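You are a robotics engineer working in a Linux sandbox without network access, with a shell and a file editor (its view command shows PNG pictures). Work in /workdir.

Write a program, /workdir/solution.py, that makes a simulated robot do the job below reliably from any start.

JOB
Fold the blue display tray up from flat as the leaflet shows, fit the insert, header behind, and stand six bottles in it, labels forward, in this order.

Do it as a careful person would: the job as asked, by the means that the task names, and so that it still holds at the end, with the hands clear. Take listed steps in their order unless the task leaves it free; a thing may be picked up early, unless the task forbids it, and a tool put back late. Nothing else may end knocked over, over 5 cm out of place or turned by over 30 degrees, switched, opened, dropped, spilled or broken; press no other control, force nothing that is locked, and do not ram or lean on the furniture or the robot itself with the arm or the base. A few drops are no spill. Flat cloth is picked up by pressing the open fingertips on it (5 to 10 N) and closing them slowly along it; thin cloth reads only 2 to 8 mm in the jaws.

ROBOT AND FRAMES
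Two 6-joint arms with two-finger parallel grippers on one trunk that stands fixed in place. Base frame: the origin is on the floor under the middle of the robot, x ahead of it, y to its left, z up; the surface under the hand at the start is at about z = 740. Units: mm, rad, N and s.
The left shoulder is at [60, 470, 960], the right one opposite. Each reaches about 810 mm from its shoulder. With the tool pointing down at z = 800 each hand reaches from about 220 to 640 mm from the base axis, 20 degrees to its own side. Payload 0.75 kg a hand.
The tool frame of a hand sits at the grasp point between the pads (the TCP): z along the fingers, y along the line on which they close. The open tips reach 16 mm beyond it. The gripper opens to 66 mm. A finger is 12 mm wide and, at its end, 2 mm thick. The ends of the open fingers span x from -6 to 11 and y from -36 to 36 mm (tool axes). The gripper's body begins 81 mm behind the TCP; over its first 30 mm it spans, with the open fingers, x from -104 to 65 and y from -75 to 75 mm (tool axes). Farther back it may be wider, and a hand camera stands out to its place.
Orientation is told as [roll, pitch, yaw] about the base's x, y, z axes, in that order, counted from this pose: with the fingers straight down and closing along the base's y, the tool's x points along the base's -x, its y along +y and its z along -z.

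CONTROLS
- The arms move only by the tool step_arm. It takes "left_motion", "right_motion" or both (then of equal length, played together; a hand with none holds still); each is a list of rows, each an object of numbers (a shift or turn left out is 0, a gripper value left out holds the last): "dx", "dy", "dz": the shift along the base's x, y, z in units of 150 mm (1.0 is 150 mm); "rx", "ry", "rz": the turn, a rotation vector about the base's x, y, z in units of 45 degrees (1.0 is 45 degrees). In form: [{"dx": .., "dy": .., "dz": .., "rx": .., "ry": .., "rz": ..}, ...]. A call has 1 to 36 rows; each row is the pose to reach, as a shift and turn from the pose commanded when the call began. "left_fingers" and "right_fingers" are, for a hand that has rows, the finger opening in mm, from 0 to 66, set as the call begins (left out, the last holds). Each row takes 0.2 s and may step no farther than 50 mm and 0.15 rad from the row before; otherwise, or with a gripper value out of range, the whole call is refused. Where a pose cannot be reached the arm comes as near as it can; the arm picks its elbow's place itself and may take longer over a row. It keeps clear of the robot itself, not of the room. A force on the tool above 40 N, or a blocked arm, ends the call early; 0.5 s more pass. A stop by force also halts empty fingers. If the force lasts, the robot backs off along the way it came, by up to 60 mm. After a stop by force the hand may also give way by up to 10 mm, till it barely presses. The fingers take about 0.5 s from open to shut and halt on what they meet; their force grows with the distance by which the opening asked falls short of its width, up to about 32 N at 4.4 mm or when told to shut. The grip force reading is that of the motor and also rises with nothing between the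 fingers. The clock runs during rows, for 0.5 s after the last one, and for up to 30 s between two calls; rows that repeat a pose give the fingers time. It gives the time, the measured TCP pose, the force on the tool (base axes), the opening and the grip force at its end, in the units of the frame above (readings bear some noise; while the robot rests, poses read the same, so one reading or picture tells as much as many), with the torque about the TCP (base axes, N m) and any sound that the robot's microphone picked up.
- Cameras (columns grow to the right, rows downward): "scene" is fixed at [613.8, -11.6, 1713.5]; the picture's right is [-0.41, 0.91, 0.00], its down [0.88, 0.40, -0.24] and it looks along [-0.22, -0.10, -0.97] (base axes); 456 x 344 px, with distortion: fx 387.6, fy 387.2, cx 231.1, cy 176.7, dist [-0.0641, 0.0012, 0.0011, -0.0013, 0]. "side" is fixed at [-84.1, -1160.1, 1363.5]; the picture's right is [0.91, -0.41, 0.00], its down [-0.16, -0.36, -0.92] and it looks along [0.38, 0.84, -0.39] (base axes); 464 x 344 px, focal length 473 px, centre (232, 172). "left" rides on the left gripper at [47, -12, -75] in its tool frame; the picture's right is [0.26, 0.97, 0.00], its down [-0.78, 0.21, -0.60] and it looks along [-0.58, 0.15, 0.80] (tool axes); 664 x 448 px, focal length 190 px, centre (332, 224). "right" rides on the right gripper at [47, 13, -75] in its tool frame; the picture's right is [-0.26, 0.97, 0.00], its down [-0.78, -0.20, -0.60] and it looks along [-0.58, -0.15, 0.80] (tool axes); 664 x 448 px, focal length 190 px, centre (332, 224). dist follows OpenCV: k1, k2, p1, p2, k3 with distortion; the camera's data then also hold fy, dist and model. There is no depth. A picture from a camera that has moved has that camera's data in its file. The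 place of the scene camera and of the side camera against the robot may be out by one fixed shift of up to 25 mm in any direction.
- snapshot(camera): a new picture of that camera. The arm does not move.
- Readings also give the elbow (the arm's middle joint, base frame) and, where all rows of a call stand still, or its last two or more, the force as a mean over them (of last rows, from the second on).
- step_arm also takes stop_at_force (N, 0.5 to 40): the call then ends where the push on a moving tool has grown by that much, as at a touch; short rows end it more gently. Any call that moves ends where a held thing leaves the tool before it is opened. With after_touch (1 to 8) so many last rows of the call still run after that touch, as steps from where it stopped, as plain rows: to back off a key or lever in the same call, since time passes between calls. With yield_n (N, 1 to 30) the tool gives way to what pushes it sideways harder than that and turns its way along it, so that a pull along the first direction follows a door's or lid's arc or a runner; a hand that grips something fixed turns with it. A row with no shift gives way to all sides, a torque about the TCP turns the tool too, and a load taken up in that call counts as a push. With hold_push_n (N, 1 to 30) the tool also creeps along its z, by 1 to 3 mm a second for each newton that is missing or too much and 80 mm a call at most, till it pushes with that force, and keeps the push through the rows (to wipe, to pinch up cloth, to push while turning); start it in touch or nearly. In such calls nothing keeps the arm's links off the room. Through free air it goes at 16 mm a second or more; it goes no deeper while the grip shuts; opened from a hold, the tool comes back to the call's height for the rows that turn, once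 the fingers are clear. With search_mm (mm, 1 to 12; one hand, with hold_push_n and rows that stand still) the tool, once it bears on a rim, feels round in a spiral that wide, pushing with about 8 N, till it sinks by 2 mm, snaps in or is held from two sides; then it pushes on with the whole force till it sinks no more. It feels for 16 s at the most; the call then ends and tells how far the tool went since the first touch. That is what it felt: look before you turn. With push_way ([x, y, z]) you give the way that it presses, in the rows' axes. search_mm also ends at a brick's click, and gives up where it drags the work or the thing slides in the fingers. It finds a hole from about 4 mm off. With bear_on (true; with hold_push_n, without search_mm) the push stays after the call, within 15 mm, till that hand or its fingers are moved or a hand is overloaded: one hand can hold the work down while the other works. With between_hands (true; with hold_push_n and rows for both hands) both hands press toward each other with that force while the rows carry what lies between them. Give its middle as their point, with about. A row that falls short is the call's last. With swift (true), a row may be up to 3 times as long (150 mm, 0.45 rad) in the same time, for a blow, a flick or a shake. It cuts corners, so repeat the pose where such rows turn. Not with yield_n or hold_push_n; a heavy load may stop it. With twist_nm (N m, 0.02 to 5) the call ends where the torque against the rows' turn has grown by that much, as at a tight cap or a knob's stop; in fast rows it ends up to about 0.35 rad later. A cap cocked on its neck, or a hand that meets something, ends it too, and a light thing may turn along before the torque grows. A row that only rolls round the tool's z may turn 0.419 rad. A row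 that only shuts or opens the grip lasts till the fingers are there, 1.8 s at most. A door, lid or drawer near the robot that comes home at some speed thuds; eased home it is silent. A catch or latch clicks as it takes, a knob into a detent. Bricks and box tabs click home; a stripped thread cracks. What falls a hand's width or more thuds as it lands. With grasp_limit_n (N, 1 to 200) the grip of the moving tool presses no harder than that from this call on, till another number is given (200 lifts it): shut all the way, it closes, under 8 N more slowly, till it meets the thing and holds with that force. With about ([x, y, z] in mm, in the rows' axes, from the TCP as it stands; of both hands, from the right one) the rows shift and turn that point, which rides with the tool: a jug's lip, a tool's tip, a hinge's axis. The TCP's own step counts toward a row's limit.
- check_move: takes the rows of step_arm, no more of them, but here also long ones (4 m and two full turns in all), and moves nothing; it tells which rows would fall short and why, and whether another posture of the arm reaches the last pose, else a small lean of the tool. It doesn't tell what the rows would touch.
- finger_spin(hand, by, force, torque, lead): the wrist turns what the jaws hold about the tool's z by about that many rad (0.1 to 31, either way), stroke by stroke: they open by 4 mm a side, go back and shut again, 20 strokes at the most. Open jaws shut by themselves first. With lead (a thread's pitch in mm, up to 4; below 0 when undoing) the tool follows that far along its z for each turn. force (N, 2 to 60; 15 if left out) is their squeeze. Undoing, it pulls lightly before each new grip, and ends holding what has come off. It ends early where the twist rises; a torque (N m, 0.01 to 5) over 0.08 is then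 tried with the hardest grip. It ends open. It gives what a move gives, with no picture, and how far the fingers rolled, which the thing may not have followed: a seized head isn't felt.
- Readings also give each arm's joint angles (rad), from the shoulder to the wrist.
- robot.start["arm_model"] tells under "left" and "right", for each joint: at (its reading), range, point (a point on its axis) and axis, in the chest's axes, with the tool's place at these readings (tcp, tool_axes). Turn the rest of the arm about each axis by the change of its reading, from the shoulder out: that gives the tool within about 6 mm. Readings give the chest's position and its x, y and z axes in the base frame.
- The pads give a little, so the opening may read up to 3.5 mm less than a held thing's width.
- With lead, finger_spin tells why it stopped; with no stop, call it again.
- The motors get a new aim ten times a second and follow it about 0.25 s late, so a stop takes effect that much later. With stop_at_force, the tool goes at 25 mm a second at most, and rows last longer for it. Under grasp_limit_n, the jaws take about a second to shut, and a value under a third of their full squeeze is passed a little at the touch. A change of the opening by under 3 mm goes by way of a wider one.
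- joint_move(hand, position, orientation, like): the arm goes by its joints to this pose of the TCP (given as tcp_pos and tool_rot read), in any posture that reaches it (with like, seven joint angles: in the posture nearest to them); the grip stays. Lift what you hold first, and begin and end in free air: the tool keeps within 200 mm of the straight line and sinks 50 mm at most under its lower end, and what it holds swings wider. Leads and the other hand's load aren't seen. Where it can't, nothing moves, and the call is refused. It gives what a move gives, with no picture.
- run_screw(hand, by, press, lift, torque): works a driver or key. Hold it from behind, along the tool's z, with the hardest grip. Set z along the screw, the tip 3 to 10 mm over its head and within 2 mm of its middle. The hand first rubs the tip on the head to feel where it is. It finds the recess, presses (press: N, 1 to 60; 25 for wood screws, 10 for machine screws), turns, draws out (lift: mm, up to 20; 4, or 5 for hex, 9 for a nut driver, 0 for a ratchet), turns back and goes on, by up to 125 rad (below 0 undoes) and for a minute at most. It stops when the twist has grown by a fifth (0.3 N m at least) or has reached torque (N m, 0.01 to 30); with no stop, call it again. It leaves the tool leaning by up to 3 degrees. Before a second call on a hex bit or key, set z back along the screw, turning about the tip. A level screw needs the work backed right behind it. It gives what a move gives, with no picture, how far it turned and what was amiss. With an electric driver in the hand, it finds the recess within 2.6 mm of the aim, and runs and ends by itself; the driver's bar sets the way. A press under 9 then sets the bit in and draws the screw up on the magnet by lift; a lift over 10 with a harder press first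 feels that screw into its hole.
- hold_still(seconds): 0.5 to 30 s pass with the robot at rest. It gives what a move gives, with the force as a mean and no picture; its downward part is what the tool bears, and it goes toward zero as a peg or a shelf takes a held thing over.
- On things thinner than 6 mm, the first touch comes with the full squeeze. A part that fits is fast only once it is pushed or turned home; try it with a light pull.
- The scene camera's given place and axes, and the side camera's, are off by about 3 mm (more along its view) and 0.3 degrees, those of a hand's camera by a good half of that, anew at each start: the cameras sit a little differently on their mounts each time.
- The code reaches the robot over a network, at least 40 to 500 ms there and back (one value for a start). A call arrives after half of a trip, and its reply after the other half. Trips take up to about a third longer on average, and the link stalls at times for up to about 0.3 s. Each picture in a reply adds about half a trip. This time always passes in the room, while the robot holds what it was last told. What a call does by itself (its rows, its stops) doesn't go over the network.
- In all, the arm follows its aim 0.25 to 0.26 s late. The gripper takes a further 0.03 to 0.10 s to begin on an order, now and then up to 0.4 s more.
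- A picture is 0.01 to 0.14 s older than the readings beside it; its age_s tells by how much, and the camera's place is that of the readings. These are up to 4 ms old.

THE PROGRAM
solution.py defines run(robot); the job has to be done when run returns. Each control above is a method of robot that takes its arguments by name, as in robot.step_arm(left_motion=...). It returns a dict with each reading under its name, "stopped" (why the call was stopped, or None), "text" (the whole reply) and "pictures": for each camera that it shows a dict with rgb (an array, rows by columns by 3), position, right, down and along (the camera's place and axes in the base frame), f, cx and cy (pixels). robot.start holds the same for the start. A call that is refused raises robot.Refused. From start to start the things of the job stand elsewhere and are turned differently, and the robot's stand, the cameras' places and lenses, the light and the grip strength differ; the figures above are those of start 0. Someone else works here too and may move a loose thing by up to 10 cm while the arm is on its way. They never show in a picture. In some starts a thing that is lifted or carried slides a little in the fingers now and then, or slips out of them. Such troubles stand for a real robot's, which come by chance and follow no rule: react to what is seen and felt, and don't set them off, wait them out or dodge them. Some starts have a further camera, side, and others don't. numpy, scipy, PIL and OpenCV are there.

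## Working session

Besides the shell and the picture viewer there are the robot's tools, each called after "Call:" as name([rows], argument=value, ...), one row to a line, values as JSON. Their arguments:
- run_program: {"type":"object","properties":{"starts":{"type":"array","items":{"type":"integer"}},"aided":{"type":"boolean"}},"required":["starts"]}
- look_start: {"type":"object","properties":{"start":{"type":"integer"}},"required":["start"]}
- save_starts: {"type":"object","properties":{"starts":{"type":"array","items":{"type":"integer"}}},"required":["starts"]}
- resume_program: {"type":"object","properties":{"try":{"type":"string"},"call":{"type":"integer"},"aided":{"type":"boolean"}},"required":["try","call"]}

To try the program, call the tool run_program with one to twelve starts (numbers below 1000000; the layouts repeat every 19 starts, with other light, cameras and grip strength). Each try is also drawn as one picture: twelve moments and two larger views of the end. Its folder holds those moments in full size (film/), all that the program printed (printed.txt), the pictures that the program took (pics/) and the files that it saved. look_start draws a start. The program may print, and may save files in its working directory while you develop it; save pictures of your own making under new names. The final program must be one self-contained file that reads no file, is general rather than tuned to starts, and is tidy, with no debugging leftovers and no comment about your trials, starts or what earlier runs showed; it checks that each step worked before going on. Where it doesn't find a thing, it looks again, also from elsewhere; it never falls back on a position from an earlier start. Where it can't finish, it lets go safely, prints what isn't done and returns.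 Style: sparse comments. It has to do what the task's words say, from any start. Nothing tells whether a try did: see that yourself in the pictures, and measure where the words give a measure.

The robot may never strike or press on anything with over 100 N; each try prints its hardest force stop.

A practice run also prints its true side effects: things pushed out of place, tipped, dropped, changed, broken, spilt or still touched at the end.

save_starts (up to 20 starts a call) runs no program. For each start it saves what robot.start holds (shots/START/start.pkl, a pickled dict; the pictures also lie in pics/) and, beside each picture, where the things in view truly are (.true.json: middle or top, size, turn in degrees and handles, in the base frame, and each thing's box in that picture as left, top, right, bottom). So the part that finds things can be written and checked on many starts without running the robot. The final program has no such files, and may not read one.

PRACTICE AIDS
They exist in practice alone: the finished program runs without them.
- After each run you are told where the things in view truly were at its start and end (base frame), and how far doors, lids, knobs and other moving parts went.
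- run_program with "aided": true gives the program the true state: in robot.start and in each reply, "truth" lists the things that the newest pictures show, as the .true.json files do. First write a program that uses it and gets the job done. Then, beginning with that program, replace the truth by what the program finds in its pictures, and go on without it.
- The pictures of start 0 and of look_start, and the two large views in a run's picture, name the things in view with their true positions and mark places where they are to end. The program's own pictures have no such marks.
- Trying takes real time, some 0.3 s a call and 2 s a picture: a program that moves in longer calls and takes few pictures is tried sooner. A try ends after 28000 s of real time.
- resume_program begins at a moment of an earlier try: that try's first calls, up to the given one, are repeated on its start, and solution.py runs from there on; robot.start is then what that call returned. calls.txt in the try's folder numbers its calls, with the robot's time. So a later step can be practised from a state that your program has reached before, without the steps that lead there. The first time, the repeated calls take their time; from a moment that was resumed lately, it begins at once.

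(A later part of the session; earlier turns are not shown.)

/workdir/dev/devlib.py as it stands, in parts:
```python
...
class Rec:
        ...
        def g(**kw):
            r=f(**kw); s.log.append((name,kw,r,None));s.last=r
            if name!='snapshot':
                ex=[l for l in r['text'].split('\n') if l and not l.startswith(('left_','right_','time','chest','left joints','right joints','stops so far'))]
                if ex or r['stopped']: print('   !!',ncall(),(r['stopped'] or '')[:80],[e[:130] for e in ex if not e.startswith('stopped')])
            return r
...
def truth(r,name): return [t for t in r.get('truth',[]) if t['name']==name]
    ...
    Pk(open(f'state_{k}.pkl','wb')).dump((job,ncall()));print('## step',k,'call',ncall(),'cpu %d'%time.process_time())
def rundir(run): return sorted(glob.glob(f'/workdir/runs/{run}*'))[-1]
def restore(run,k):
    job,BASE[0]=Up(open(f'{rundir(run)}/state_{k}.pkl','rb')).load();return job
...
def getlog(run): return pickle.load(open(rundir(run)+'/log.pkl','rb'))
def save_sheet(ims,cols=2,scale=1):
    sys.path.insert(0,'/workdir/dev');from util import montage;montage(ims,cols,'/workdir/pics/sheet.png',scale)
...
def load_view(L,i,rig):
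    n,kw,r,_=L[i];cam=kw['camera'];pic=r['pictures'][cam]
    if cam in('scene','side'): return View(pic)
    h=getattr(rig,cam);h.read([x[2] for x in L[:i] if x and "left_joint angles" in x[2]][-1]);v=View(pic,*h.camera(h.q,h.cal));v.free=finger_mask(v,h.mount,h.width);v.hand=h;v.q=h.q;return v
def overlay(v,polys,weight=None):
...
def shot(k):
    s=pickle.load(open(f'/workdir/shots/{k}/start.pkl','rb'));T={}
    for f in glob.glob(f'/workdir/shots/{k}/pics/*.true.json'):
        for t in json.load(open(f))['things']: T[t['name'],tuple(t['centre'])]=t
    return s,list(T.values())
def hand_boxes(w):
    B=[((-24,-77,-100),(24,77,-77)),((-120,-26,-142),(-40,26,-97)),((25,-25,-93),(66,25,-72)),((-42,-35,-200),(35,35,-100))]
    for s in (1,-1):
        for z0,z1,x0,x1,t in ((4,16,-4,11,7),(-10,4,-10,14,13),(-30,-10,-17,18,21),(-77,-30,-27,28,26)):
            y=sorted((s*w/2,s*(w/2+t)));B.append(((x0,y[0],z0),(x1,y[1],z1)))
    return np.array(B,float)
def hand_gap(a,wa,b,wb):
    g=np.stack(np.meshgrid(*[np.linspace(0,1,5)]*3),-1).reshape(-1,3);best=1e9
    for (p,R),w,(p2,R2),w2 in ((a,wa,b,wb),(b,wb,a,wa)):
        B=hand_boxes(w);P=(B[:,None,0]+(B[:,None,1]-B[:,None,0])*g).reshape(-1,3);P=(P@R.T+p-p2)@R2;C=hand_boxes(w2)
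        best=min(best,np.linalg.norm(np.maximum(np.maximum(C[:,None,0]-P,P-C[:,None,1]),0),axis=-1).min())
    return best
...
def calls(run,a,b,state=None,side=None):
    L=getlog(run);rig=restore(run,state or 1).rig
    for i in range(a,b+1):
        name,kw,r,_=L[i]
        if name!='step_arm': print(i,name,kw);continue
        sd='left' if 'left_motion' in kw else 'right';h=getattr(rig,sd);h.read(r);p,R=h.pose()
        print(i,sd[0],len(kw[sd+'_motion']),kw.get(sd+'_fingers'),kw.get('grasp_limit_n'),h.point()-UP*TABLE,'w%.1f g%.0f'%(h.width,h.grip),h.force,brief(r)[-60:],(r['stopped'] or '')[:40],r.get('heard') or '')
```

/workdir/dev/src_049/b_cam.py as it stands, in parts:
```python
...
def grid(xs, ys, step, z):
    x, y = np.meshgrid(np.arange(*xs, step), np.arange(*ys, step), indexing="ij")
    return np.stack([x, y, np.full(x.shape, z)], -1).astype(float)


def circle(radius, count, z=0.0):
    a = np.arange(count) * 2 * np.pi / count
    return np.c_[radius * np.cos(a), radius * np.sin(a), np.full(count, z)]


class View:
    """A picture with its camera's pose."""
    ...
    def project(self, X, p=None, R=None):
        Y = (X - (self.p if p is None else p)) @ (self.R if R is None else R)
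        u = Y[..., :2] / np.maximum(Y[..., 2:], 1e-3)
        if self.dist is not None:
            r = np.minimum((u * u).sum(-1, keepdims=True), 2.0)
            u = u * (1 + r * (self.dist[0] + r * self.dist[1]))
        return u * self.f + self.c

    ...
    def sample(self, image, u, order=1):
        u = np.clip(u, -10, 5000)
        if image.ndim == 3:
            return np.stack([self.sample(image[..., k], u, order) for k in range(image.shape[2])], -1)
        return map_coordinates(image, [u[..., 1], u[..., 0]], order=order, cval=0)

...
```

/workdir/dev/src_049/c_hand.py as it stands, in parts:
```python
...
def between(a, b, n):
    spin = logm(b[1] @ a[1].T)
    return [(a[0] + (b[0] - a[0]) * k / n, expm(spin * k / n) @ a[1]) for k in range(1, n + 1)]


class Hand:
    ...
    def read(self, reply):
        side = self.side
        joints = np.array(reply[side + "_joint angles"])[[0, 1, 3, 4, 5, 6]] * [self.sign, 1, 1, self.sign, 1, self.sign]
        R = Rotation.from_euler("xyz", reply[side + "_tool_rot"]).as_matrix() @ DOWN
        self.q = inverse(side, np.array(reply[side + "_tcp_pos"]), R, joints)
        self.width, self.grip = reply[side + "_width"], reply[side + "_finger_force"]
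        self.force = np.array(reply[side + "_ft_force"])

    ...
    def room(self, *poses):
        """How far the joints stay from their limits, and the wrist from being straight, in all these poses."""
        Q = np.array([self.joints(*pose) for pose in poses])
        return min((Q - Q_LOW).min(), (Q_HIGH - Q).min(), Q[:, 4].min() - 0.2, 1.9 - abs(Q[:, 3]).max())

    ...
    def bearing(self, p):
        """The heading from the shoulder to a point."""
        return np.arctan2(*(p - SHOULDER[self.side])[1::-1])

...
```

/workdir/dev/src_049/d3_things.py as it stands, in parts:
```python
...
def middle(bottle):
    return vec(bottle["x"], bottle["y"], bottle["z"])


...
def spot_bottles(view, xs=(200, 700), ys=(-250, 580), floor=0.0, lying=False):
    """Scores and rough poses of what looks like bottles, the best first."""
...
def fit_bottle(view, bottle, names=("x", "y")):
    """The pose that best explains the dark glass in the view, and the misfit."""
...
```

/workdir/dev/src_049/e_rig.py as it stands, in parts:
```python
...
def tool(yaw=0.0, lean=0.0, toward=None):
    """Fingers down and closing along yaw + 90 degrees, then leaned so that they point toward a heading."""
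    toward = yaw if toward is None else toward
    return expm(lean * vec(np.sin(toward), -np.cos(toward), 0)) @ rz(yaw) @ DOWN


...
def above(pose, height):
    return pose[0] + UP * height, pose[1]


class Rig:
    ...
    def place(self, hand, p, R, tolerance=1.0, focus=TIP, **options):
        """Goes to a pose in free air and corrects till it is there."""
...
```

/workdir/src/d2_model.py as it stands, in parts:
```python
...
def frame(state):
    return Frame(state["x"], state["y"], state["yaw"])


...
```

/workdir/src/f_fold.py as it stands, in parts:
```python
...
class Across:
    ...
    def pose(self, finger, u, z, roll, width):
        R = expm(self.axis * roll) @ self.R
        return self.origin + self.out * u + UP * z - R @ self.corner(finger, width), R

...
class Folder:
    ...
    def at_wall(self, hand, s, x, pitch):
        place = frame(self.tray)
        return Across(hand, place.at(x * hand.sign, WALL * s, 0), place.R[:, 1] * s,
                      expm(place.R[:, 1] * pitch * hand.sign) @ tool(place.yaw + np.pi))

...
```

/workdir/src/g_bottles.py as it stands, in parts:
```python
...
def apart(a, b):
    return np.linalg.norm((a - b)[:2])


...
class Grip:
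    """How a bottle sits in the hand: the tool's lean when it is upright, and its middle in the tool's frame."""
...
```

```bash
cd /workdir && sed -i "s#def rundir(run): return sorted#def rundir(run): return f'/workdir/runs/{run}' if run and os.path.isdir(f'/workdir/runs/{run}') else sorted#" dev/devlib.py; python3 -c "
exec(open('/workdir/dev/devlib.py').read())
calls('050_start1',293,299,4);print();calls('050_start1',255,261,4);print([l for l in getlog('050_start17')[182][2]['text'].split('\n') if 'reach' in l or 'right_joint' in l]);calls('050_start1',172,181,4)
"
```

```text
293 r 9 40.0 None [ 327.4 -167.6   63.5] w39.6 g0 [1.2 0.  2.3] fw=22 @416,-97,741 -90 t0  
294 r 4 None None [ 327.8 -167.1   13.9] w39.6 g0 [0.5 1.1 1.7] fw=22 @416,-97,741 -90 t0  
295 r 1 None None [ 342.5 -166.4   14.4] w39.6 g0 [-2.  -2.9  1.1] fw=22 @416,-97,741 -90 t0  
296 r 1 22.0 None [ 334.6 -167.     9.2] w21.2 g0 [0.3 0.4 0.1] fw=22 @427,-94,741 -88 t0  
297 r 6 0.0 20 [ 329.2 -166.2   13.5] w0.0 g8 [ 0.  -0.6  0.8] fw=17 @454,-91,741 -88 t0 stopped in row 5 (right hand): the held  
298 l 3 66.0 200 [419.5 100.5 125.6] w65.9 g0 [ 0.3 -0.8 -2.4] fw=17 @454,-91,741 -88 t0  
299 l 3 None None [419.4  99.9 184.7] w65.9 g0 [ 0.1  0.1 -1.4] fw=17 @454,-91,741 -88 t0  

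255 r 7 40.0 None [ 442.5 -168.6   63.5] w40.0 g0 [-3.8 -1.7  0.2] bw=27 @353,-88,741 -95 t0  
256 r 4 None None [ 445.8 -166.7   15.5] w40.0 g0 [-4.1 -2.   0.8] bw=27 @353,-88,741 -95 t0  
257 r 1 None None [ 429.1 -168.6   11.8] w40.0 g0 [ 4.3  0.8 -0.3] bw=27 @353,-88,741 -95 t0  
258 r 1 22.0 None [ 435.6 -166.    11.2] w22.3 g0 [-4.2 -2.1  1.3] bw=27 @349,-87,741 -96 t0  
259 r 6 0.0 20 [ 441.2 -163.7   15.3] w9.3 g18 [-7.8 -2.9  7.6] bw=31 @352,-89,741 -93 t0  
260 r 23 0.0 200 [ 394.  -163.8   20. ] w1.9 g9 [1.2 0.7 2.8] rbe=-3 bw=142 @363,-90,741 -95 t0  
261 hold_still {'seconds': 10}
['right_joint angles: [0.731, 0.581, 0.0, 1.92, -0.991, 0.11, -0.003]', "right hand out of reach, approached as far as the arm can: row 6 (row 6: the arm can't take that pose from this posture; short by 5.0 mm and 0.07 rad)"]
172 l 5 55.55 9 [457.1 -15.8   3.8] w56.9 g1 [ 4.6 -4.2  3.6]  @372,-83,741 -93 t0  
173 l 2 52.55 None [457.5 -15.1   3.5] w54.9 g8 [ 4.8 -4.1 17.9]  @372,-83,741 -92 t0  
174 l 2 None None [457.7 -14.8   5.5] w54.6 g6 [ 7.2 -4.7  9.8] bw=3 @372,-83,741 -92 t0  
175 r 5 52.55 10 [ 447.7 -154.6    3.3] w62.2 g9 [ 3.4  3.  14.2] bw=4 @372,-83,741 -92 t0  
176 l 1 None None [457.8 -12.    5.9] w52.8 g1 [ 6.1 -4.5 -0.5] bw=4 @372,-83,741 -92 t0  
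177 l 4 66.0 200 [451.4  -6.   56.3] w66.1 g0 [ 5.2 -4.9 -2.3] bw=4 @371,-84,741 -92 t0  
178 r 11 46.2 None [ 435.  -155.    16.1] w45.3 g0 [1.5 2.  8.2] bw=6 @372,-85,741 -92 t0  
179 r 3 47.3 None [ 439.9 -154.3    9.7] w46.7 g0 [-8.8 -5.5 24.5] bw=6 @373,-85,741 -92 t0  
180 r 1 None None [ 445.1 -156.    13.1] w46.8 g0 [ 0.5  1.5 -2.4] bw=6 @374,-85,741 -92 t0  
181 r 5 66.0 200 [ 439.1 -162.    78.5] w66.1 g0 [ 2.9  3.2 -1.9] bw=6 @374,-85,741 -92 t0  
```

```bash
cd /workdir && cat > /tmp/t.py <<'E'
exec(open('/workdir/dev/devlib.py').read())
job=restore('050_start17',4);f=job.folder;rig=job.rig;h=rig.right
for s in (1,-1):
  for y in (-125,-95,-65):
    row=[]
    for x in (350,380,410,440):
        f.tray.update(x=x,y=y,yaw=SQUARE)
        a=f.at_wall(h,s,75,0.2);b=f.at_wall(h,s,72,0.25)
        r1=h.room(*[a.pose(0,-33*np.sin(r),0.8+33*np.cos(r),r,0) for r in np.linspace(-.45,.98,8)])
        r2=h.room(a.pose(-1,55,3,-.45,30),a.pose(-1,55,60,-.2,30))
        r3=h.room(*[b.pose(1,-15,3,r,48) for r in (0,.3,.62)])
        row.append('%d: %.2f %.2f %.2f'%(x,r1,r2,r3))
    print(s,y,' | '.join(row))
for s in (1,-1):
    f.tray.update(x=WALL_STATIONS[s][0],y=WALL_STATIONS[s][1],yaw=SQUARE);place=frame(f.tray);a=f.at_wall(h,s,75,0.2);L=rig.left
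    for X in (-20,-35):
      for tw,lean in ((0,.3),(1.3,.3),(1.3,.45),(1.9,.45),(1.0,.45),(-1.3,.45)):
        p=place.at(X,0,CARD);out=L.bearing(p);R=tool(out+tw,lean,out);pose=(p-R@TOE,R)
        print(s,X,tw,lean,'%.2f'%L.room(pose,above(pose,70)),[round(hand_gap(q,0,w,30)) for q in (pose,above(pose,70)) for w in (a.pose(-1,55,3,-.45,30),a.pose(-1,55,60,-.2,30),a.pose(0,14,30,-.45,0))])
E
python3 /tmp/t.py
```

```text
1 -125 350: -0.35 0.26 -0.30 | 380: -0.41 0.15 -0.26 | 410: -0.47 -0.01 -0.14 | 440: -0.51 -0.21 -0.09
1 -95 350: -0.24 0.21 -0.04 | 380: -0.30 0.08 0.02 | 410: -0.35 -0.21 -0.02 | 440: -0.38 -0.21 -0.05
1 -65 350: -0.13 0.14 0.07 | 380: -0.19 -0.01 0.04 | 410: -0.23 -0.21 0.01 | 440: -0.25 -0.21 -0.01
-1 -125 350: 0.05 0.11 0.17 | 380: 0.04 0.07 0.23 | 410: 0.01 0.03 0.28 | 440: -0.05 -0.01 0.34
-1 -95 350: 0.10 0.12 0.20 | 380: 0.08 0.09 0.25 | 410: 0.02 0.06 0.31 | 440: -0.14 0.03 0.32
-1 -65 350: 0.15 0.15 0.23 | 380: 0.06 0.12 0.28 | 410: -0.06 0.09 0.34 | 440: -0.32 0.07 0.27
1 -20 0 0.3 0.15 [23, 9, 4, 71, 23, 47]
1 -20 1.3 0.3 0.17 [42, 45, 38, 58, 27, 38]
1 -20 1.3 0.45 0.26 [59, 61, 58, 76, 45, 56]
1 -20 1.9 0.45 0.28 [79, 66, 64, 89, 48, 56]
1 -20 1.0 0.45 0.26 [39, 35, 22, 67, 14, 36]
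1 -20 -1.3 0.45 0.26 [79, 67, 64, 96, 60, 70]
1 -35 0 0.3 0.20 [34, 21, 16, 77, 30, 52]
1 -35 1.3 0.3 0.23 [56, 56, 53, 70, 43, 53]
1 -35 1.3 0.45 0.31 [73, 73, 72, 88, 60, 70]
1 -35 1.9 0.45 0.30 [89, 78, 72, 92, 53, 60]
1 -35 1.0 0.45 0.30 [47, 49, 35, 74, 29, 46]
1 -35 -1.3 0.45 0.31 [90, 77, 75, 103, 61, 70]
-1 -20 0 0.3 -0.05 [41, 28, 24, 49, 22, 19]
-1 -20 1.3 0.3 0.01 [57, 50, 50, 63, 40, 35]
-1 -20 1.3 0.45 0.15 [64, 45, 54, 59, 37, 31]
-1 -20 1.9 0.45 0.17 [66, 57, 49, 60, 39, 28]
-1 -20 1.0 0.45 0.15 [57, 41, 39, 58, 41, 27]
-1 -20 -1.3 0.45 0.15 [0, 3, 0, 18, 0, 0]
-1 -35 0 0.3 0.05 [51, 42, 38, 50, 24, 20]
-1 -35 1.3 0.3 0.09 [70, 55, 63, 67, 42, 40]
-1 -35 1.3 0.45 0.20 [74, 54, 59, 64, 39, 36]
-1 -35 1.9 0.45 0.22 [74, 69, 62, 61, 42, 32]
-1 -35 1.0 0.45 0.20 [69, 52, 51, 59, 44, 32]
-1 -35 -1.3 0.45 0.20 [0, 16, 0, 19, 0, 0]
```

```bash
cd /workdir && grep -h "entered\|seated" runs/050_start12/out.txt runs/050_start17/out.txt | grep -v insert| cut -d' ' -f2- | tr '\n' '|'; echo; cat > /tmp/t.py <<'E'
exec(open('/workdir/dev/devlib.py').read())
L=getlog('050_start12');rig=restore('050_start12',10).rig;h=rig.left
for i in list(range(569,577))+list(range(629,637)):
    name,kw,r,_=L[i]
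    if name=='step_arm': h.read(r)
    p=h.pose()[0]
    T=truth(r,'syrup bottle');t=min(T,key=lambda t:apart(vec(*t['centre']),p)) if T else None
    I=truth(r,'white display insert')
    hole=I and vec(*I[0]['centre'])
    print(i,name[:4],p,h.force,'%.1f'%h.width,t and (t['centre'],t['yaw'],t['tilt']),I and (I[0]['centre'],I[0]['yaw']))
E
python3 /tmp/t.py; ./sheet 570 577 630 -r 050_start12 -c 3 -s 1.3 -x "(200,40,520,300)"
```

```text
entered -0.1 [-0.2 -1.4]|seated 0.2|entered 2.2 [-0.4  0.2]|seated 2.8|entered 2.3 [ 0.1 -0.6]|seated 2.4|entered 1.4 [-0.9 -1.9]|seated 1.5|entered 1.1 [0.6 0.2]|seated 0.1|entered 7.8 [ 2.1 -0.7]|entered 8.1 [ 2.9 -1.8]|entered 9.7 [ 1.3 -1. ]|entered 9.1 [ 6.5 -1.2]|entered 1.2 [-0.2 -0.2]|seated 1.0|entered 2.3 [ 0.8 -1.6]|seated 1.8|entered 1.3 [-1.1  1.2]|seated 4.2|entered 2.0 [-0.2 -0.6]|seated 2.7|entered -0.0 [ 0.8 -1. ]|seated 2.5|entered -0.0 [0.3 0.4]|seated 0.2|entered 1.4 [ 1.4 -1.7]|seated 2.0|
569 step [325.   94.2 878.1] [0.3 0.6 1.3] 27.0 ([319.0, 93.0, 826.0], -89.0, 2) ([353.0, 38.0, 804.0], -89.0)
570 step [326.3  93.7 868.1] [-1.5  2.6  0.1] 27.0 ([320.0, 93.0, 816.0], -89.0, 2) ([353.0, 38.0, 804.0], -89.0)
571 step [328.   90.9 869.1] [-1.7  1.6 -0.5] 27.0 ([322.0, 89.0, 817.0], -89.0, 2) ([353.0, 38.0, 804.0], -89.0)
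572 step [327.7  91.4 869.1] [ 3.3 -4.3 -2.4] 27.0 ([322.0, 90.0, 817.0], -89.0, 2) ([353.0, 38.0, 804.0], -89.0)
573 step [327.7  91.5 870.1] [ 2.5 -3.4 -2.9] 27.0 ([322.0, 90.0, 818.0], -89.0, 2) ([353.0, 38.0, 804.0], -89.0)
574 step [327.6  91.6 870.1] [ 3.1 -4.7 -2.5] 27.0 ([322.0, 90.0, 818.0], -89.0, 2) ([353.0, 38.0, 804.0], -89.0)
575 step [328.3  92.  861.3] [0.2 2.3 9.1] 26.9 ([322.0, 91.0, 809.0], -89.0, 3) ([353.0, 38.0, 804.0], -89.0)
576 step [325.6 133.7 905. ] [ 1.7 -3.6 -2. ] 26.9 ([319.0, 133.0, 853.0], -89.0, 3) ([353.0, 38.0, 804.0], -89.0)
629 step [324.  134.4 896.8] [-1.8  3.6 -1.4] 27.5 ([322.0, 134.0, 847.0], -91.0, 0) ([353.0, 38.0, 804.0], -89.0)
630 snap [324.  134.4 896.8] [-1.8  3.6 -1.4] 27.5 ([322.0, 134.0, 847.0], -91.0, 0) ([353.0, 38.0, 804.0], -89.0)
631 step [324.9  91.3 875.2] [ 1.4 -0.6  0.2] 27.5 ([323.0, 91.0, 825.0], -89.0, 1) ([353.0, 38.0, 804.0], -89.0)
632 step [324.1  92.5 866.6] [ 0.4 -0.5 -0.5] 27.5 ([322.0, 92.0, 816.0], -89.0, 1) ([353.0, 38.0, 804.0], -89.0)
633 step [324.2  91.7 851.7] [ 1.2 -0.8  0.9] 27.5 ([322.0, 91.0, 802.0], -89.0, 1) ([353.0, 38.0, 804.0], -89.0)
634 step [323.7  92.1 840.5] [ 1.3 -1.1  0.9] 27.5 ([322.0, 92.0, 790.0], -89.0, 1) ([353.0, 38.0, 804.0], -89.0)
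635 step [323.3  92.3 840.1] [ 0.6  0.  -0.1] 38.2 ([323.0, 92.0, 790.0], -89.0, 0) ([353.0, 38.0, 804.0], -89.0)
636 step [324.2  90.6 877.1] [-0.2  0.5 -2.6] 38.2 ([323.0, 92.0, 790.0], -89.0, 0) ([353.0, 38.0, 804.0], -89.0)
```

View /workdir/pics/sheet.png

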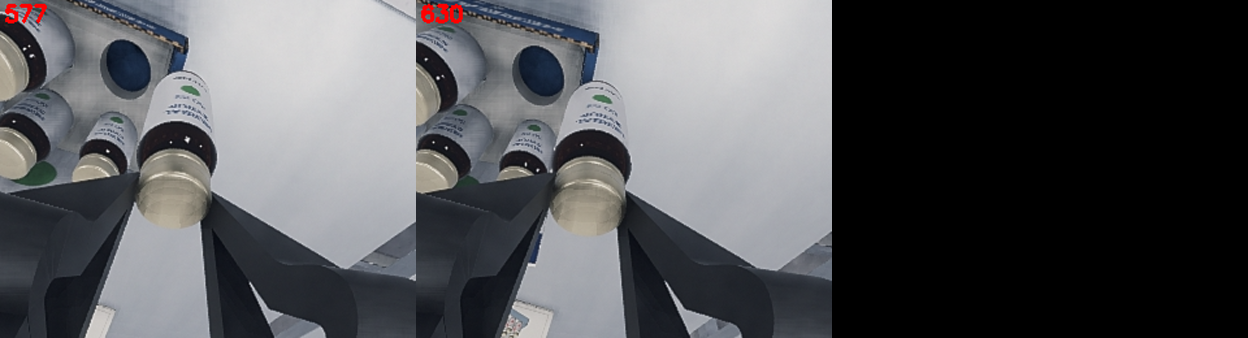

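```bash
cd /workdir && cat > /tmp/t.py <<'E'
exec(open('/workdir/dev/devlib.py').read())
import re
for run in ('050_start12','050_start17','049_start16'):
    L=getlog(run);rig=restore(run,10).rig;h=rig.left;out=open(rundir(run)+'/out.txt').read().split('## step 10')[1]
    for n,rest in re.findall(r'^(\d+) grip (.*)',out,re.M):
        n=int(n);v=load_view(L,n,rig);p=h.pose()[0]
        def tr(i):
            T=truth(L[i][2],'syrup bottle');t=min(T,key=lambda t:apart(vec(*t['centre']),p)-t['centre'][2]);return t['tilt']
        print(run[-2:],n,rest,'tilt',[tr(i) for i in (n,n+1,n+2)],'w',h.width)
E
python3 /tmp/t.py
```

```text
12 430 0.044 0.011 [-0.7  0.1  3.1] [-0.2  0.1  3. ] tilt [0, 1, 1] w 27.2
12 453 0.037 0.012 [-0.1  0.2  3.5] [0.4 0.2 3.4] tilt [0, 1, 1] w 27.3
12 502 0.038 -0.003 [ 0.5 -0.2  2.1] [ 0.4 -0.2  2.1] tilt [1, 0, 1] w 27.0
12 529 0.039 0.008 [-0.1  0.3  2.3] [0.3 0.3 2.3] tilt [0, 1, 1] w 27.4
12 547 0.047 0.015 [-0.6  0.2  3.2] [0.1 0.2 3. ] tilt [0, 1, 1] w 27.4
12 568 0.035 -0.026 [1.3 0.  6.7] [0.  0.  6.9] tilt [0, 2, 2] w 27.0
12 577 0.041 0.014 [ 0.7  0.2 -0.4] [ 1.4  0.2 -0.5] tilt [3, 3, 3] w 26.9
12 586 0.041 0.004 [ 0.8 -0.3 -2.1] [ 1.  -0.3 -2.1] tilt [4, 3, 3] w 26.9
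12 595 0.050 -0.001 [ 0.1  0.2 -0.1] [ 0.   0.2 -0.1] tilt [5, 5, 5] w 26.9
12 606 0.040 0.173 [5.5 0.5 1.7] [13.5  0.5 -0.6] tilt [8, 1, 2] w 26.9
12 630 0.032 0.005 [0.1 0.1 3.8] [0.4 0.1 3.8] tilt [0, 1, 1] w 27.5
17 447 0.079 0.013 [0.1 0.1 2.3] [0.7 0.1 2.2] tilt [1, 1, 1] w 27.3
17 474 0.071 0.009 [0.6 0.1 2.7] [1.  0.1 2.6] tilt [0, 1, 0] w 26.8
17 504 0.087 0.013 [-0.2 -0.   2.5] [ 0.4 -0.   2.3] tilt [0, 1, 0] w 27.2
17 530 0.068 0.014 [-0.4  0.1  0.9] [0.2 0.1 0.8] tilt [0, 1, 1] w 27.0
17 557 0.073 0.018 [1.1 0.2 3.5] [1.9 0.2 3.3] tilt [1, 1, 1] w 27.3
17 575 0.079 0.011 [-0.2 -0.1  1.9] [ 0.3 -0.1  1.8] tilt [1, 1, 1] w 27.3
16 616 0.056 0.001 [-0.4  0.   0.9] [-0.3  0.   0.8] tilt [0, 0, 0] w 27.0
16 641 0.064 0.010 [-0.8  0.3  1.4] [-0.3  0.3  1.3] tilt [0, 0, 0] w 27.1
```

```bash
cd /workdir && cat > /tmp/t.py <<'E'
exec(open('/workdir/dev/devlib.py').read())
L=getlog('050_start2');rig=restore('050_start2',1).rig;h=rig.left
for i in range(26,33):
    name,kw,r,_=L[i]
    if name=='step_arm': h.read(r)
    T=truth(r,'syrup bottle');t=min(T,key=lambda t:apart(vec(*t['centre']),vec(400,150,0))) if T else None
    print(i,name[:4],r.get('time'),h.pose()[0],h.force,'%.1f'%h.width,t and (t['centre'],t['yaw'],t['tilt']),r.get('heard'))
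print([[round(150*row[k]) for k in ('dx','dy','dz')] for row in L[28][1]['left_motion']])
print(t)
E
python3 /tmp/t.py; ./sheet 36 38 40 -r 050_start2 -c 3 -s 0.7
```

```text
26 step 63.5 [381.  129.7 837.1] [-1.6  2.7  0.4] 46.0 ([382.0, 131.0, 788.0], -2.0, 0) None
27 step 65.0 [381.7 129.1 837.2] [-1.7  1.6  1.1] 27.0 ([383.0, 131.0, 788.0], -2.0, 0) None
28 step 67.3 [373.4 223.9 852. ] [-2.7  1.3  0.8] 0.1 ([433.0, 173.0, 758.0], -60.0, 90) None
29 step 68.6 [379.2 219.2 859.7] [ 0.4 -0.3 -3.1] 14.0 ([433.0, 173.0, 758.0], -60.0, 90) None
30 step 69.9 [380.3 219.1 917.5] [ 0.7 -0.8 -1.6] 14.0 ([433.0, 173.0, 758.0], -60.0, 90) None
31 step 74.1 [254.1 556.1 977. ] [-0.5 -0.8 -2.5] 65.9 ([433.0, 173.0, 758.0], -60.0, 90) None
32 step 75.6 [254.3 556.2 977.2] [-0.4 -0.7 -1.1] 65.9 ([433.0, 173.0, 758.0], -60.0, 90) None
[[2, -2, 25], [0, 23, 20], [-1, 42, 19], [-2, 62, 18], [-3, 81, 18], [-4, 101, 17], [-5, 121, 16], [-6, 140, 16], [-7, 160, 15], [-9, 179, 15], [-10, 199, 15], [-11, 219, 14], [-12, 238, 14], [-13, 258, 14], [-15, 278, 13], [-16, 297, 13], [-18, 317, 13], [-18, 317, 13]]
{'name': 'syrup bottle', 'centre': [433.0, 173.0, 758.0], 'size': [35.0, 35.0, 96.0], 'yaw': -60.0, 'tilt': 90, 'foot_top_z': [733.0, 782.0]}
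```

View /workdir/pics/sheet.png

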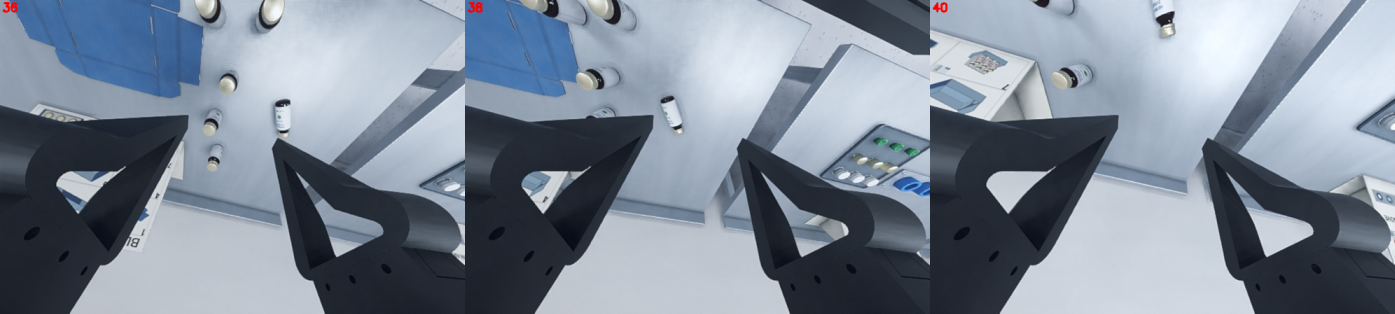

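```bash
cd /workdir && cat > /tmp/t.py <<'E'
exec(open('/workdir/dev/devlib.py').read())
import re
for run,st in (('050_start2',1),('050_start18',10),('050_start12',10),('049_start16',10)):
    L=getlog(run);rig=restore(run,st).rig;out=open(rundir(run)+'/out.txt').read()
    ns=list(map(int,re.findall(r'^(\d+) survey',out,re.M)))
    for n in ns[:(9 if run[-2:]=='t2' else 4)]:
        v=load_view(L,n,rig);T=[vec(*t['centre']) for i in range(n-8,n+1) for t in truth(L[i][2],'syrup bottle')]
        res=[];t0=time.time()
        for lying in (False,True):
            for sc,b in spot_bottles(v,lying=lying)[:9 if not lying else 5]:
                b,m=fit_bottle(v,b,("x","y","yaw") if lying else ("x","y"));d=min(np.linalg.norm(middle(b)-t) for t in T)
                if m<0.45: res.append(('L' if lying else 's')+('' if d<12 else '!')+'%.2f/%.2f'%(sc,m)+('(%d,%d,%d)'%(b['x'],b['y'],np.degrees(b['yaw'])) if lying or d>=12 else ''))
        print(run[-2:],n,' '.join(res),'%.1fs'%(time.time()-t0))
E
python3 /tmp/t.py
```

```text
t2 21 s0.84/0.04 s0.79/0.07 s0.73/0.05 s0.62/0.04 s0.48/0.04 s0.34/0.02 3.3s
t2 36 s0.80/0.05 s0.80/0.07 s0.56/0.04 s0.48/0.04 s0.33/0.02 s!0.21/0.18(393,138,0) 3.2s
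t2 38 s0.87/0.04 s0.46/0.03 s0.14/0.05 3.6s
t2 40 s0.87/0.04 s!0.13/0.43(648,-97,0) L0.65/0.05(428,172,30) 3.7s
t2 42 L0.63/0.09(423,174,29) L!0.30/0.12(469,200,208) 3.4s
t2 44  3.2s
t2 46 s0.84/0.05 s0.82/0.06 s0.66/0.04 s0.59/0.04 s0.41/0.04 s!0.23/0.16(387,131,0) L!0.47/0.29(278,19,102) 3.0s
t2 56 s0.85/0.04 s0.76/0.07 s0.59/0.04 s0.53/0.04 s0.35/0.02 s!0.23/0.17(392,138,0) 3.6s
t2 58 s0.86/0.04 s0.34/0.03 3.7s
18 21 s0.78/0.06 s0.77/0.05 s0.54/0.07 s0.36/0.10 s0.34/0.02 L!0.48/0.44(544,195,9) 3.8s
18 23 s0.80/0.07 s0.75/0.07 s0.72/0.10 s0.71/0.05 s0.69/0.11 s0.32/0.11 3.7s
18 511 s0.80/0.07 s0.72/0.06 s0.61/0.07 s0.42/0.12 L!0.59/0.25(600,438,0) L!0.52/0.25(527,436,355) L!0.44/0.43(453,438,-2) 3.5s
18 513 s0.83/0.07 s0.80/0.07 s0.67/0.12 3.4s
12 21 s0.82/0.03 s0.66/0.04 s0.60/0.03 s0.39/0.03 s0.31/0.04 L!0.42/0.18(519,89,328) 3.3s
12 23 s0.81/0.04 s0.78/0.02 s0.78/0.03 s0.77/0.03 L!0.58/0.37(467,179,8) 3.4s
12 485 s0.76/0.04 s0.71/0.03 s0.16/0.05 3.5s
12 487 s0.89/0.05 s0.80/0.05 s0.43/0.03 s0.12/0.03 3.5s
16 21 s0.85/0.03 s0.83/0.03 s0.68/0.03 s0.68/0.03 s0.66/0.03 s0.56/0.04 L!0.60/0.43(505,243,35) L!0.52/0.36(405,278,60) 3.6s
16 602 s0.84/0.06 s0.80/0.04 s0.70/0.03 s0.35/0.08 s0.29/0.10 s!0.13/0.39(372,469,0) s!0.13/0.23(393,436,0) L!0.61/0.25(532,442,0) L!0.59/0.23(606,441,0) L!0.52/0.30(456,433,4) 3.6s
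16 604 s0.89/0.04 s0.88/0.04 s0.32/0.04 s0.23/0.05 3.6s
16 669 s0.81/0.03 s0.70/0.03 s0.42/0.07 s0.23/0.08 s!0.13/0.16(452,428,0) s!0.12/0.36(439,467,0) L!0.61/0.22(592,441,0) L!0.54/0.40(519,439,14) L!0.49/0.31(519,442,362) 3.4s
```

```bash
cd /workdir && cat > /tmp/t.py <<'E'
exec(open('/workdir/dev/devlib.py').read())
h=restore('050_start17',10).rig.left;g=Grip(0.2)
for y in (440,505):
  for x in (298,360,422,484,546,608):
    p=vec(x,y,TABLE+48)
    print(x,y,' '.join('%5.2f'%h.room(g.pose(p,a),above(g.pose(p-25*rz(a)[:,0],a),32)) for a in (-3.1,-2.8,-2.6,-2,-1.3,0,1.3,2,2.6,2.8)))
# table extent
import re
for k in range(0,19,2):
    s,T=shot(k);print(k,[(t['name'],t['centre']) for t in T if 'blue d' not in t['name'] and 'syrup' not in t['name'] and 'insert' not in t['name']],end=' ')
ims=[]
for k in (0,2,7,12,14,18):
    s,T=shot(k);v=View(s['pictures']['side']);im=v.rgb.copy()
    for P in [vec(x,y,TABLE) for x in (298,422,546) for y in (440,505,570)]:
        cv2.circle(im,tuple(v.project(P).astype(int)),2,(255,0,0),-1)
    ims.append(im[40:260,100:400])
save_sheet(ims,3,1.5)
E
python3 /tmp/t.py
```

```text
298 440 -0.05  0.16  0.30  0.56  0.45  0.26  0.50  0.50  0.07 -0.07
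360 440 -0.06  0.16  0.31  0.65  0.50  0.30  0.55  0.56  0.11 -0.04
422 440 -0.07  0.16  0.32  0.74  0.57  0.37  0.62  0.62  0.14 -0.02
484 440 -0.07  0.17  0.34  0.72  0.68  0.47  0.71  0.67  0.17  0.01
546 440 -0.08  0.18  0.35  0.54  0.62  0.59  0.60  0.52  0.20  0.03
608 440 -0.13 -0.13 -0.13  0.27  0.41  0.50  0.39  0.23 -0.13 -0.13
298 505 -0.14 -0.03  0.11  0.54  0.51  0.26  0.44  0.56  0.26  0.12
360 505 -0.16 -0.00  0.15  0.60  0.55  0.30  0.49  0.65  0.27  0.12
422 505 -0.17  0.02  0.18  0.66  0.62  0.37  0.57  0.74  0.28  0.12
484 505 -0.18  0.05  0.21  0.70  0.72  0.47  0.67  0.72  0.30  0.13
546 505 -0.19  0.07  0.24  0.52  0.60  0.59  0.62  0.54  0.31  0.14
608 505 -0.19 -0.13 -0.13  0.22  0.39  0.50  0.41  0.27 -0.13 -0.13
0 [] 2 [] 4 [] 6 [] 8 [] 10 [] 12 [] 14 [] 16 [] 18 [] 
```

View /workdir/pics/sheet.png

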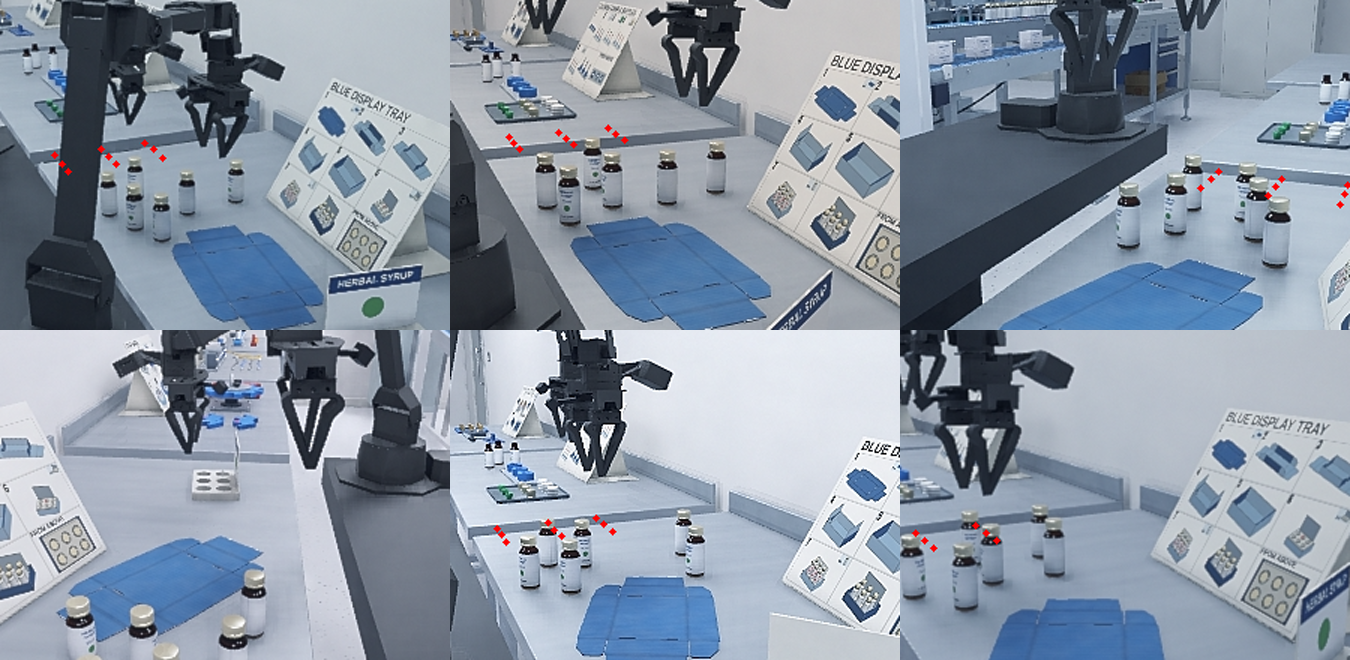

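```bash
cd /workdir && cat > /tmp/t.py <<'E'
exec(open('/workdir/dev/devlib.py').read())
ims=[]
for k in range(19):
    s,T=shot(k);v=View(s['pictures']['scene'])
    X=grid((150,800),(100,760),3,TABLE)[::-1,::-1]
    im=v.sample(v.soft,v.project(X))
    w=View(s['pictures']['left']);im2=w.sample(w.soft,w.project(X))
    u=View(s['pictures']['side']);im3=u.sample(u.soft,u.project(X))
    im=np.where(im.sum(-1,keepdims=True)>0,im,im2).astype(np.uint8).copy()
    for P in [vec(x,y,TABLE) for x in (298,422,546) for y in (400,440,505,570)]:
        cv2.circle(im,(int((760-P[1])/3),int((800-P[0])/3)),2,(255,0,0),-1)
    cv2.putText(im,str(k),(3,16),0,.55,(255,0,0),2);ims.append(im)
save_sheet(ims,7,1)
E
python3 /tmp/t.py
```

```text
(no output)
```

View /workdir/pics/sheet.png

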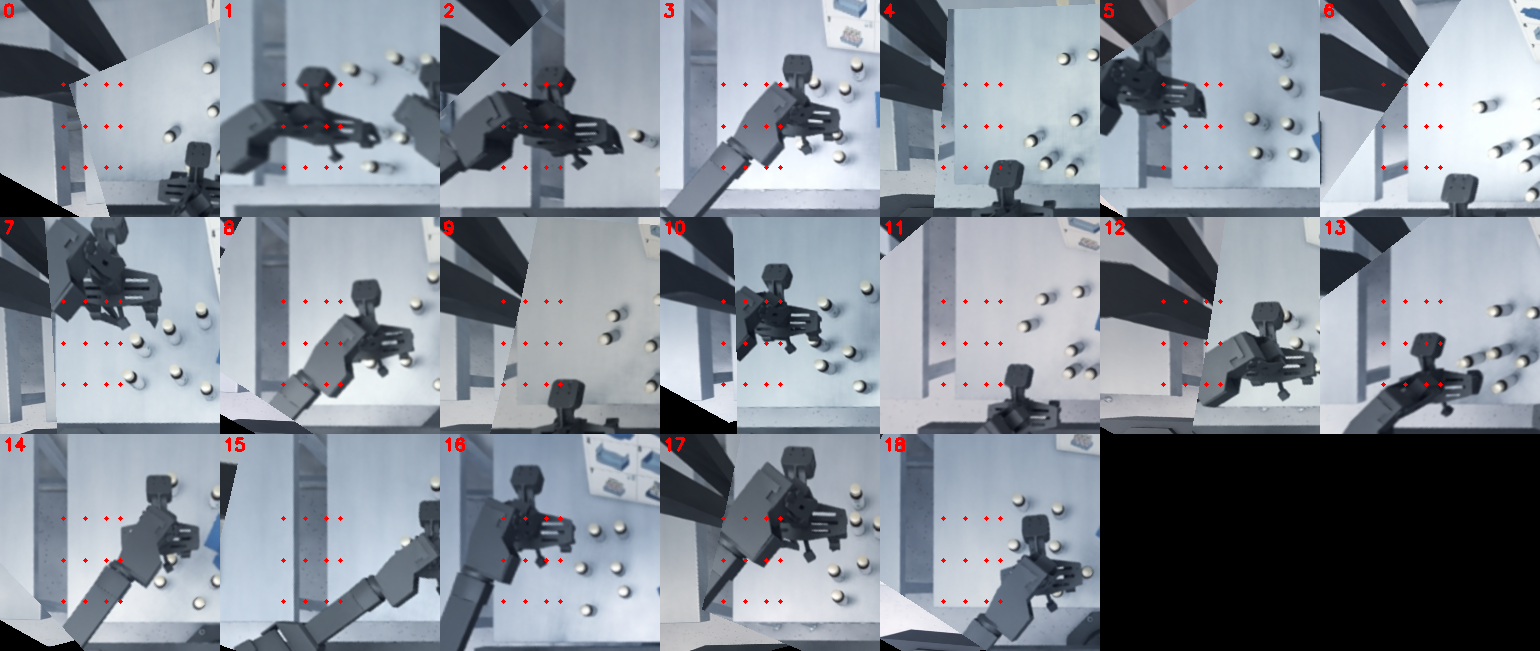

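```bash
cd /workdir && cat > /tmp/t.py <<'E'
exec(open('/workdir/dev/devlib.py').read())
import re
g=np.stack(np.meshgrid(*[np.linspace(0,1,4)]*3),-1).reshape(-1,3)
M={}
for run in ('050_start17','050_start12','050_start5'):
    L=getlog(run);rig=restore(run,4).rig;out=open(rundir(run)+'/out.txt').read()
    st={int(a):int(b) for a,b in re.findall(r'## step (\d+) call (\d+)',out)}
    for k in range(3,10):
      for h in rig.hands:
        h.read([x[2] for x in L[:st[k]+1] if "left_joint angles" in x[2]][-1])
        for i in range(st[k]+1,st[k+1]+1):
            name,kw,r,_=L[i]
            if name!='step_arm': continue
            p0,R0=h.pose();h.read(r);p1,R1=h.pose()
            if h.side+'_motion' not in kw: continue
            for p,R in [(p1,R1)]+(between((p0,R0),(p1,R1),4) if len(kw[h.side+'_motion'])<6 else []):
                B=hand_boxes(h.width);P=(B[:,None,0]+(B[:,None,1]-B[:,None,0])*g).reshape(-1,3)@R.T+p
                P=P[P[:,2]<TABLE+(108 if h.sign<0 else 135)]
                for x,y,z in P:
                    key=(h.side,k,int(x//40)*40);M[key]=max(M.get(key,-999),-y*h.sign)
xs=range(200,640,40);print('     ',*['%4d'%x for x in xs])
for side in ('left','right'):
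  for k in range(3,10): print(side[0],k,'  ',*['%4d'%M[side,k,x] if (side,k,x) in M else '   .' for x in xs])
ims=[]
for k in (2,15,12,7,16,3):
    s,T=shot(k);v=View(s['pictures']['scene'])
    X=grid((150,1000),(-900,700),4,TABLE)[::-1,::-1]
    im=v.sample(v.soft,v.project(X))
    u=View(s['pictures']['side']);im3=u.sample(u.soft,u.project(X))
    im=np.where(im.sum(-1,keepdims=True)>0,im,im3).astype(np.uint8).copy()
    for P in [vec(x,y,TABLE) for x in (300,500,700) for y in range(-800,700,200)]:
        cv2.circle(im,(int((700-P[1])/4),int((1000-P[0])/4)),2,(255,0,0),-1)
    cv2.putText(im,str(k),(3,16),0,.55,(255,0,0),2);ims.append(im)
save_sheet(ims,3,1.2)
E
python3 /tmp/t.py
```

```text
       200  240  280  320  360  400  440  480  520  560  600
l 3       .    .   -5   72  170  172  179  173  144  107    .
l 4       .    .    .  137  159  158  163  155   61    .    .
l 5       .   45  148  148  144   48    .    .    .    .    .
l 6       .   95  125  125   90   29    .    .    .    .    .
l 7       .  123  261  307  310  309  300  297    .    .    .
l 8     162  197  197  176  163    .    .    .    .    .    .
l 9       .    .    .    .    .    .    .    .    .    .    .
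r 3       .    .  189  314  360  391  390  371  353  326  289
r 4     235  237  248  258  260  265  262  262  241  224    .
r 5     226  250  258  258  258  248  247  240  239  239    .
r 6     182  185  277  200  201  217  218  197  177    .    .
r 7     163  191  194  195  164  174    .    .    .    .    .
r 8       .  258  337  320  322  303  305    .    .    .    .
r 9       .    .   34  638  636  632  545  546    .    .    .
```

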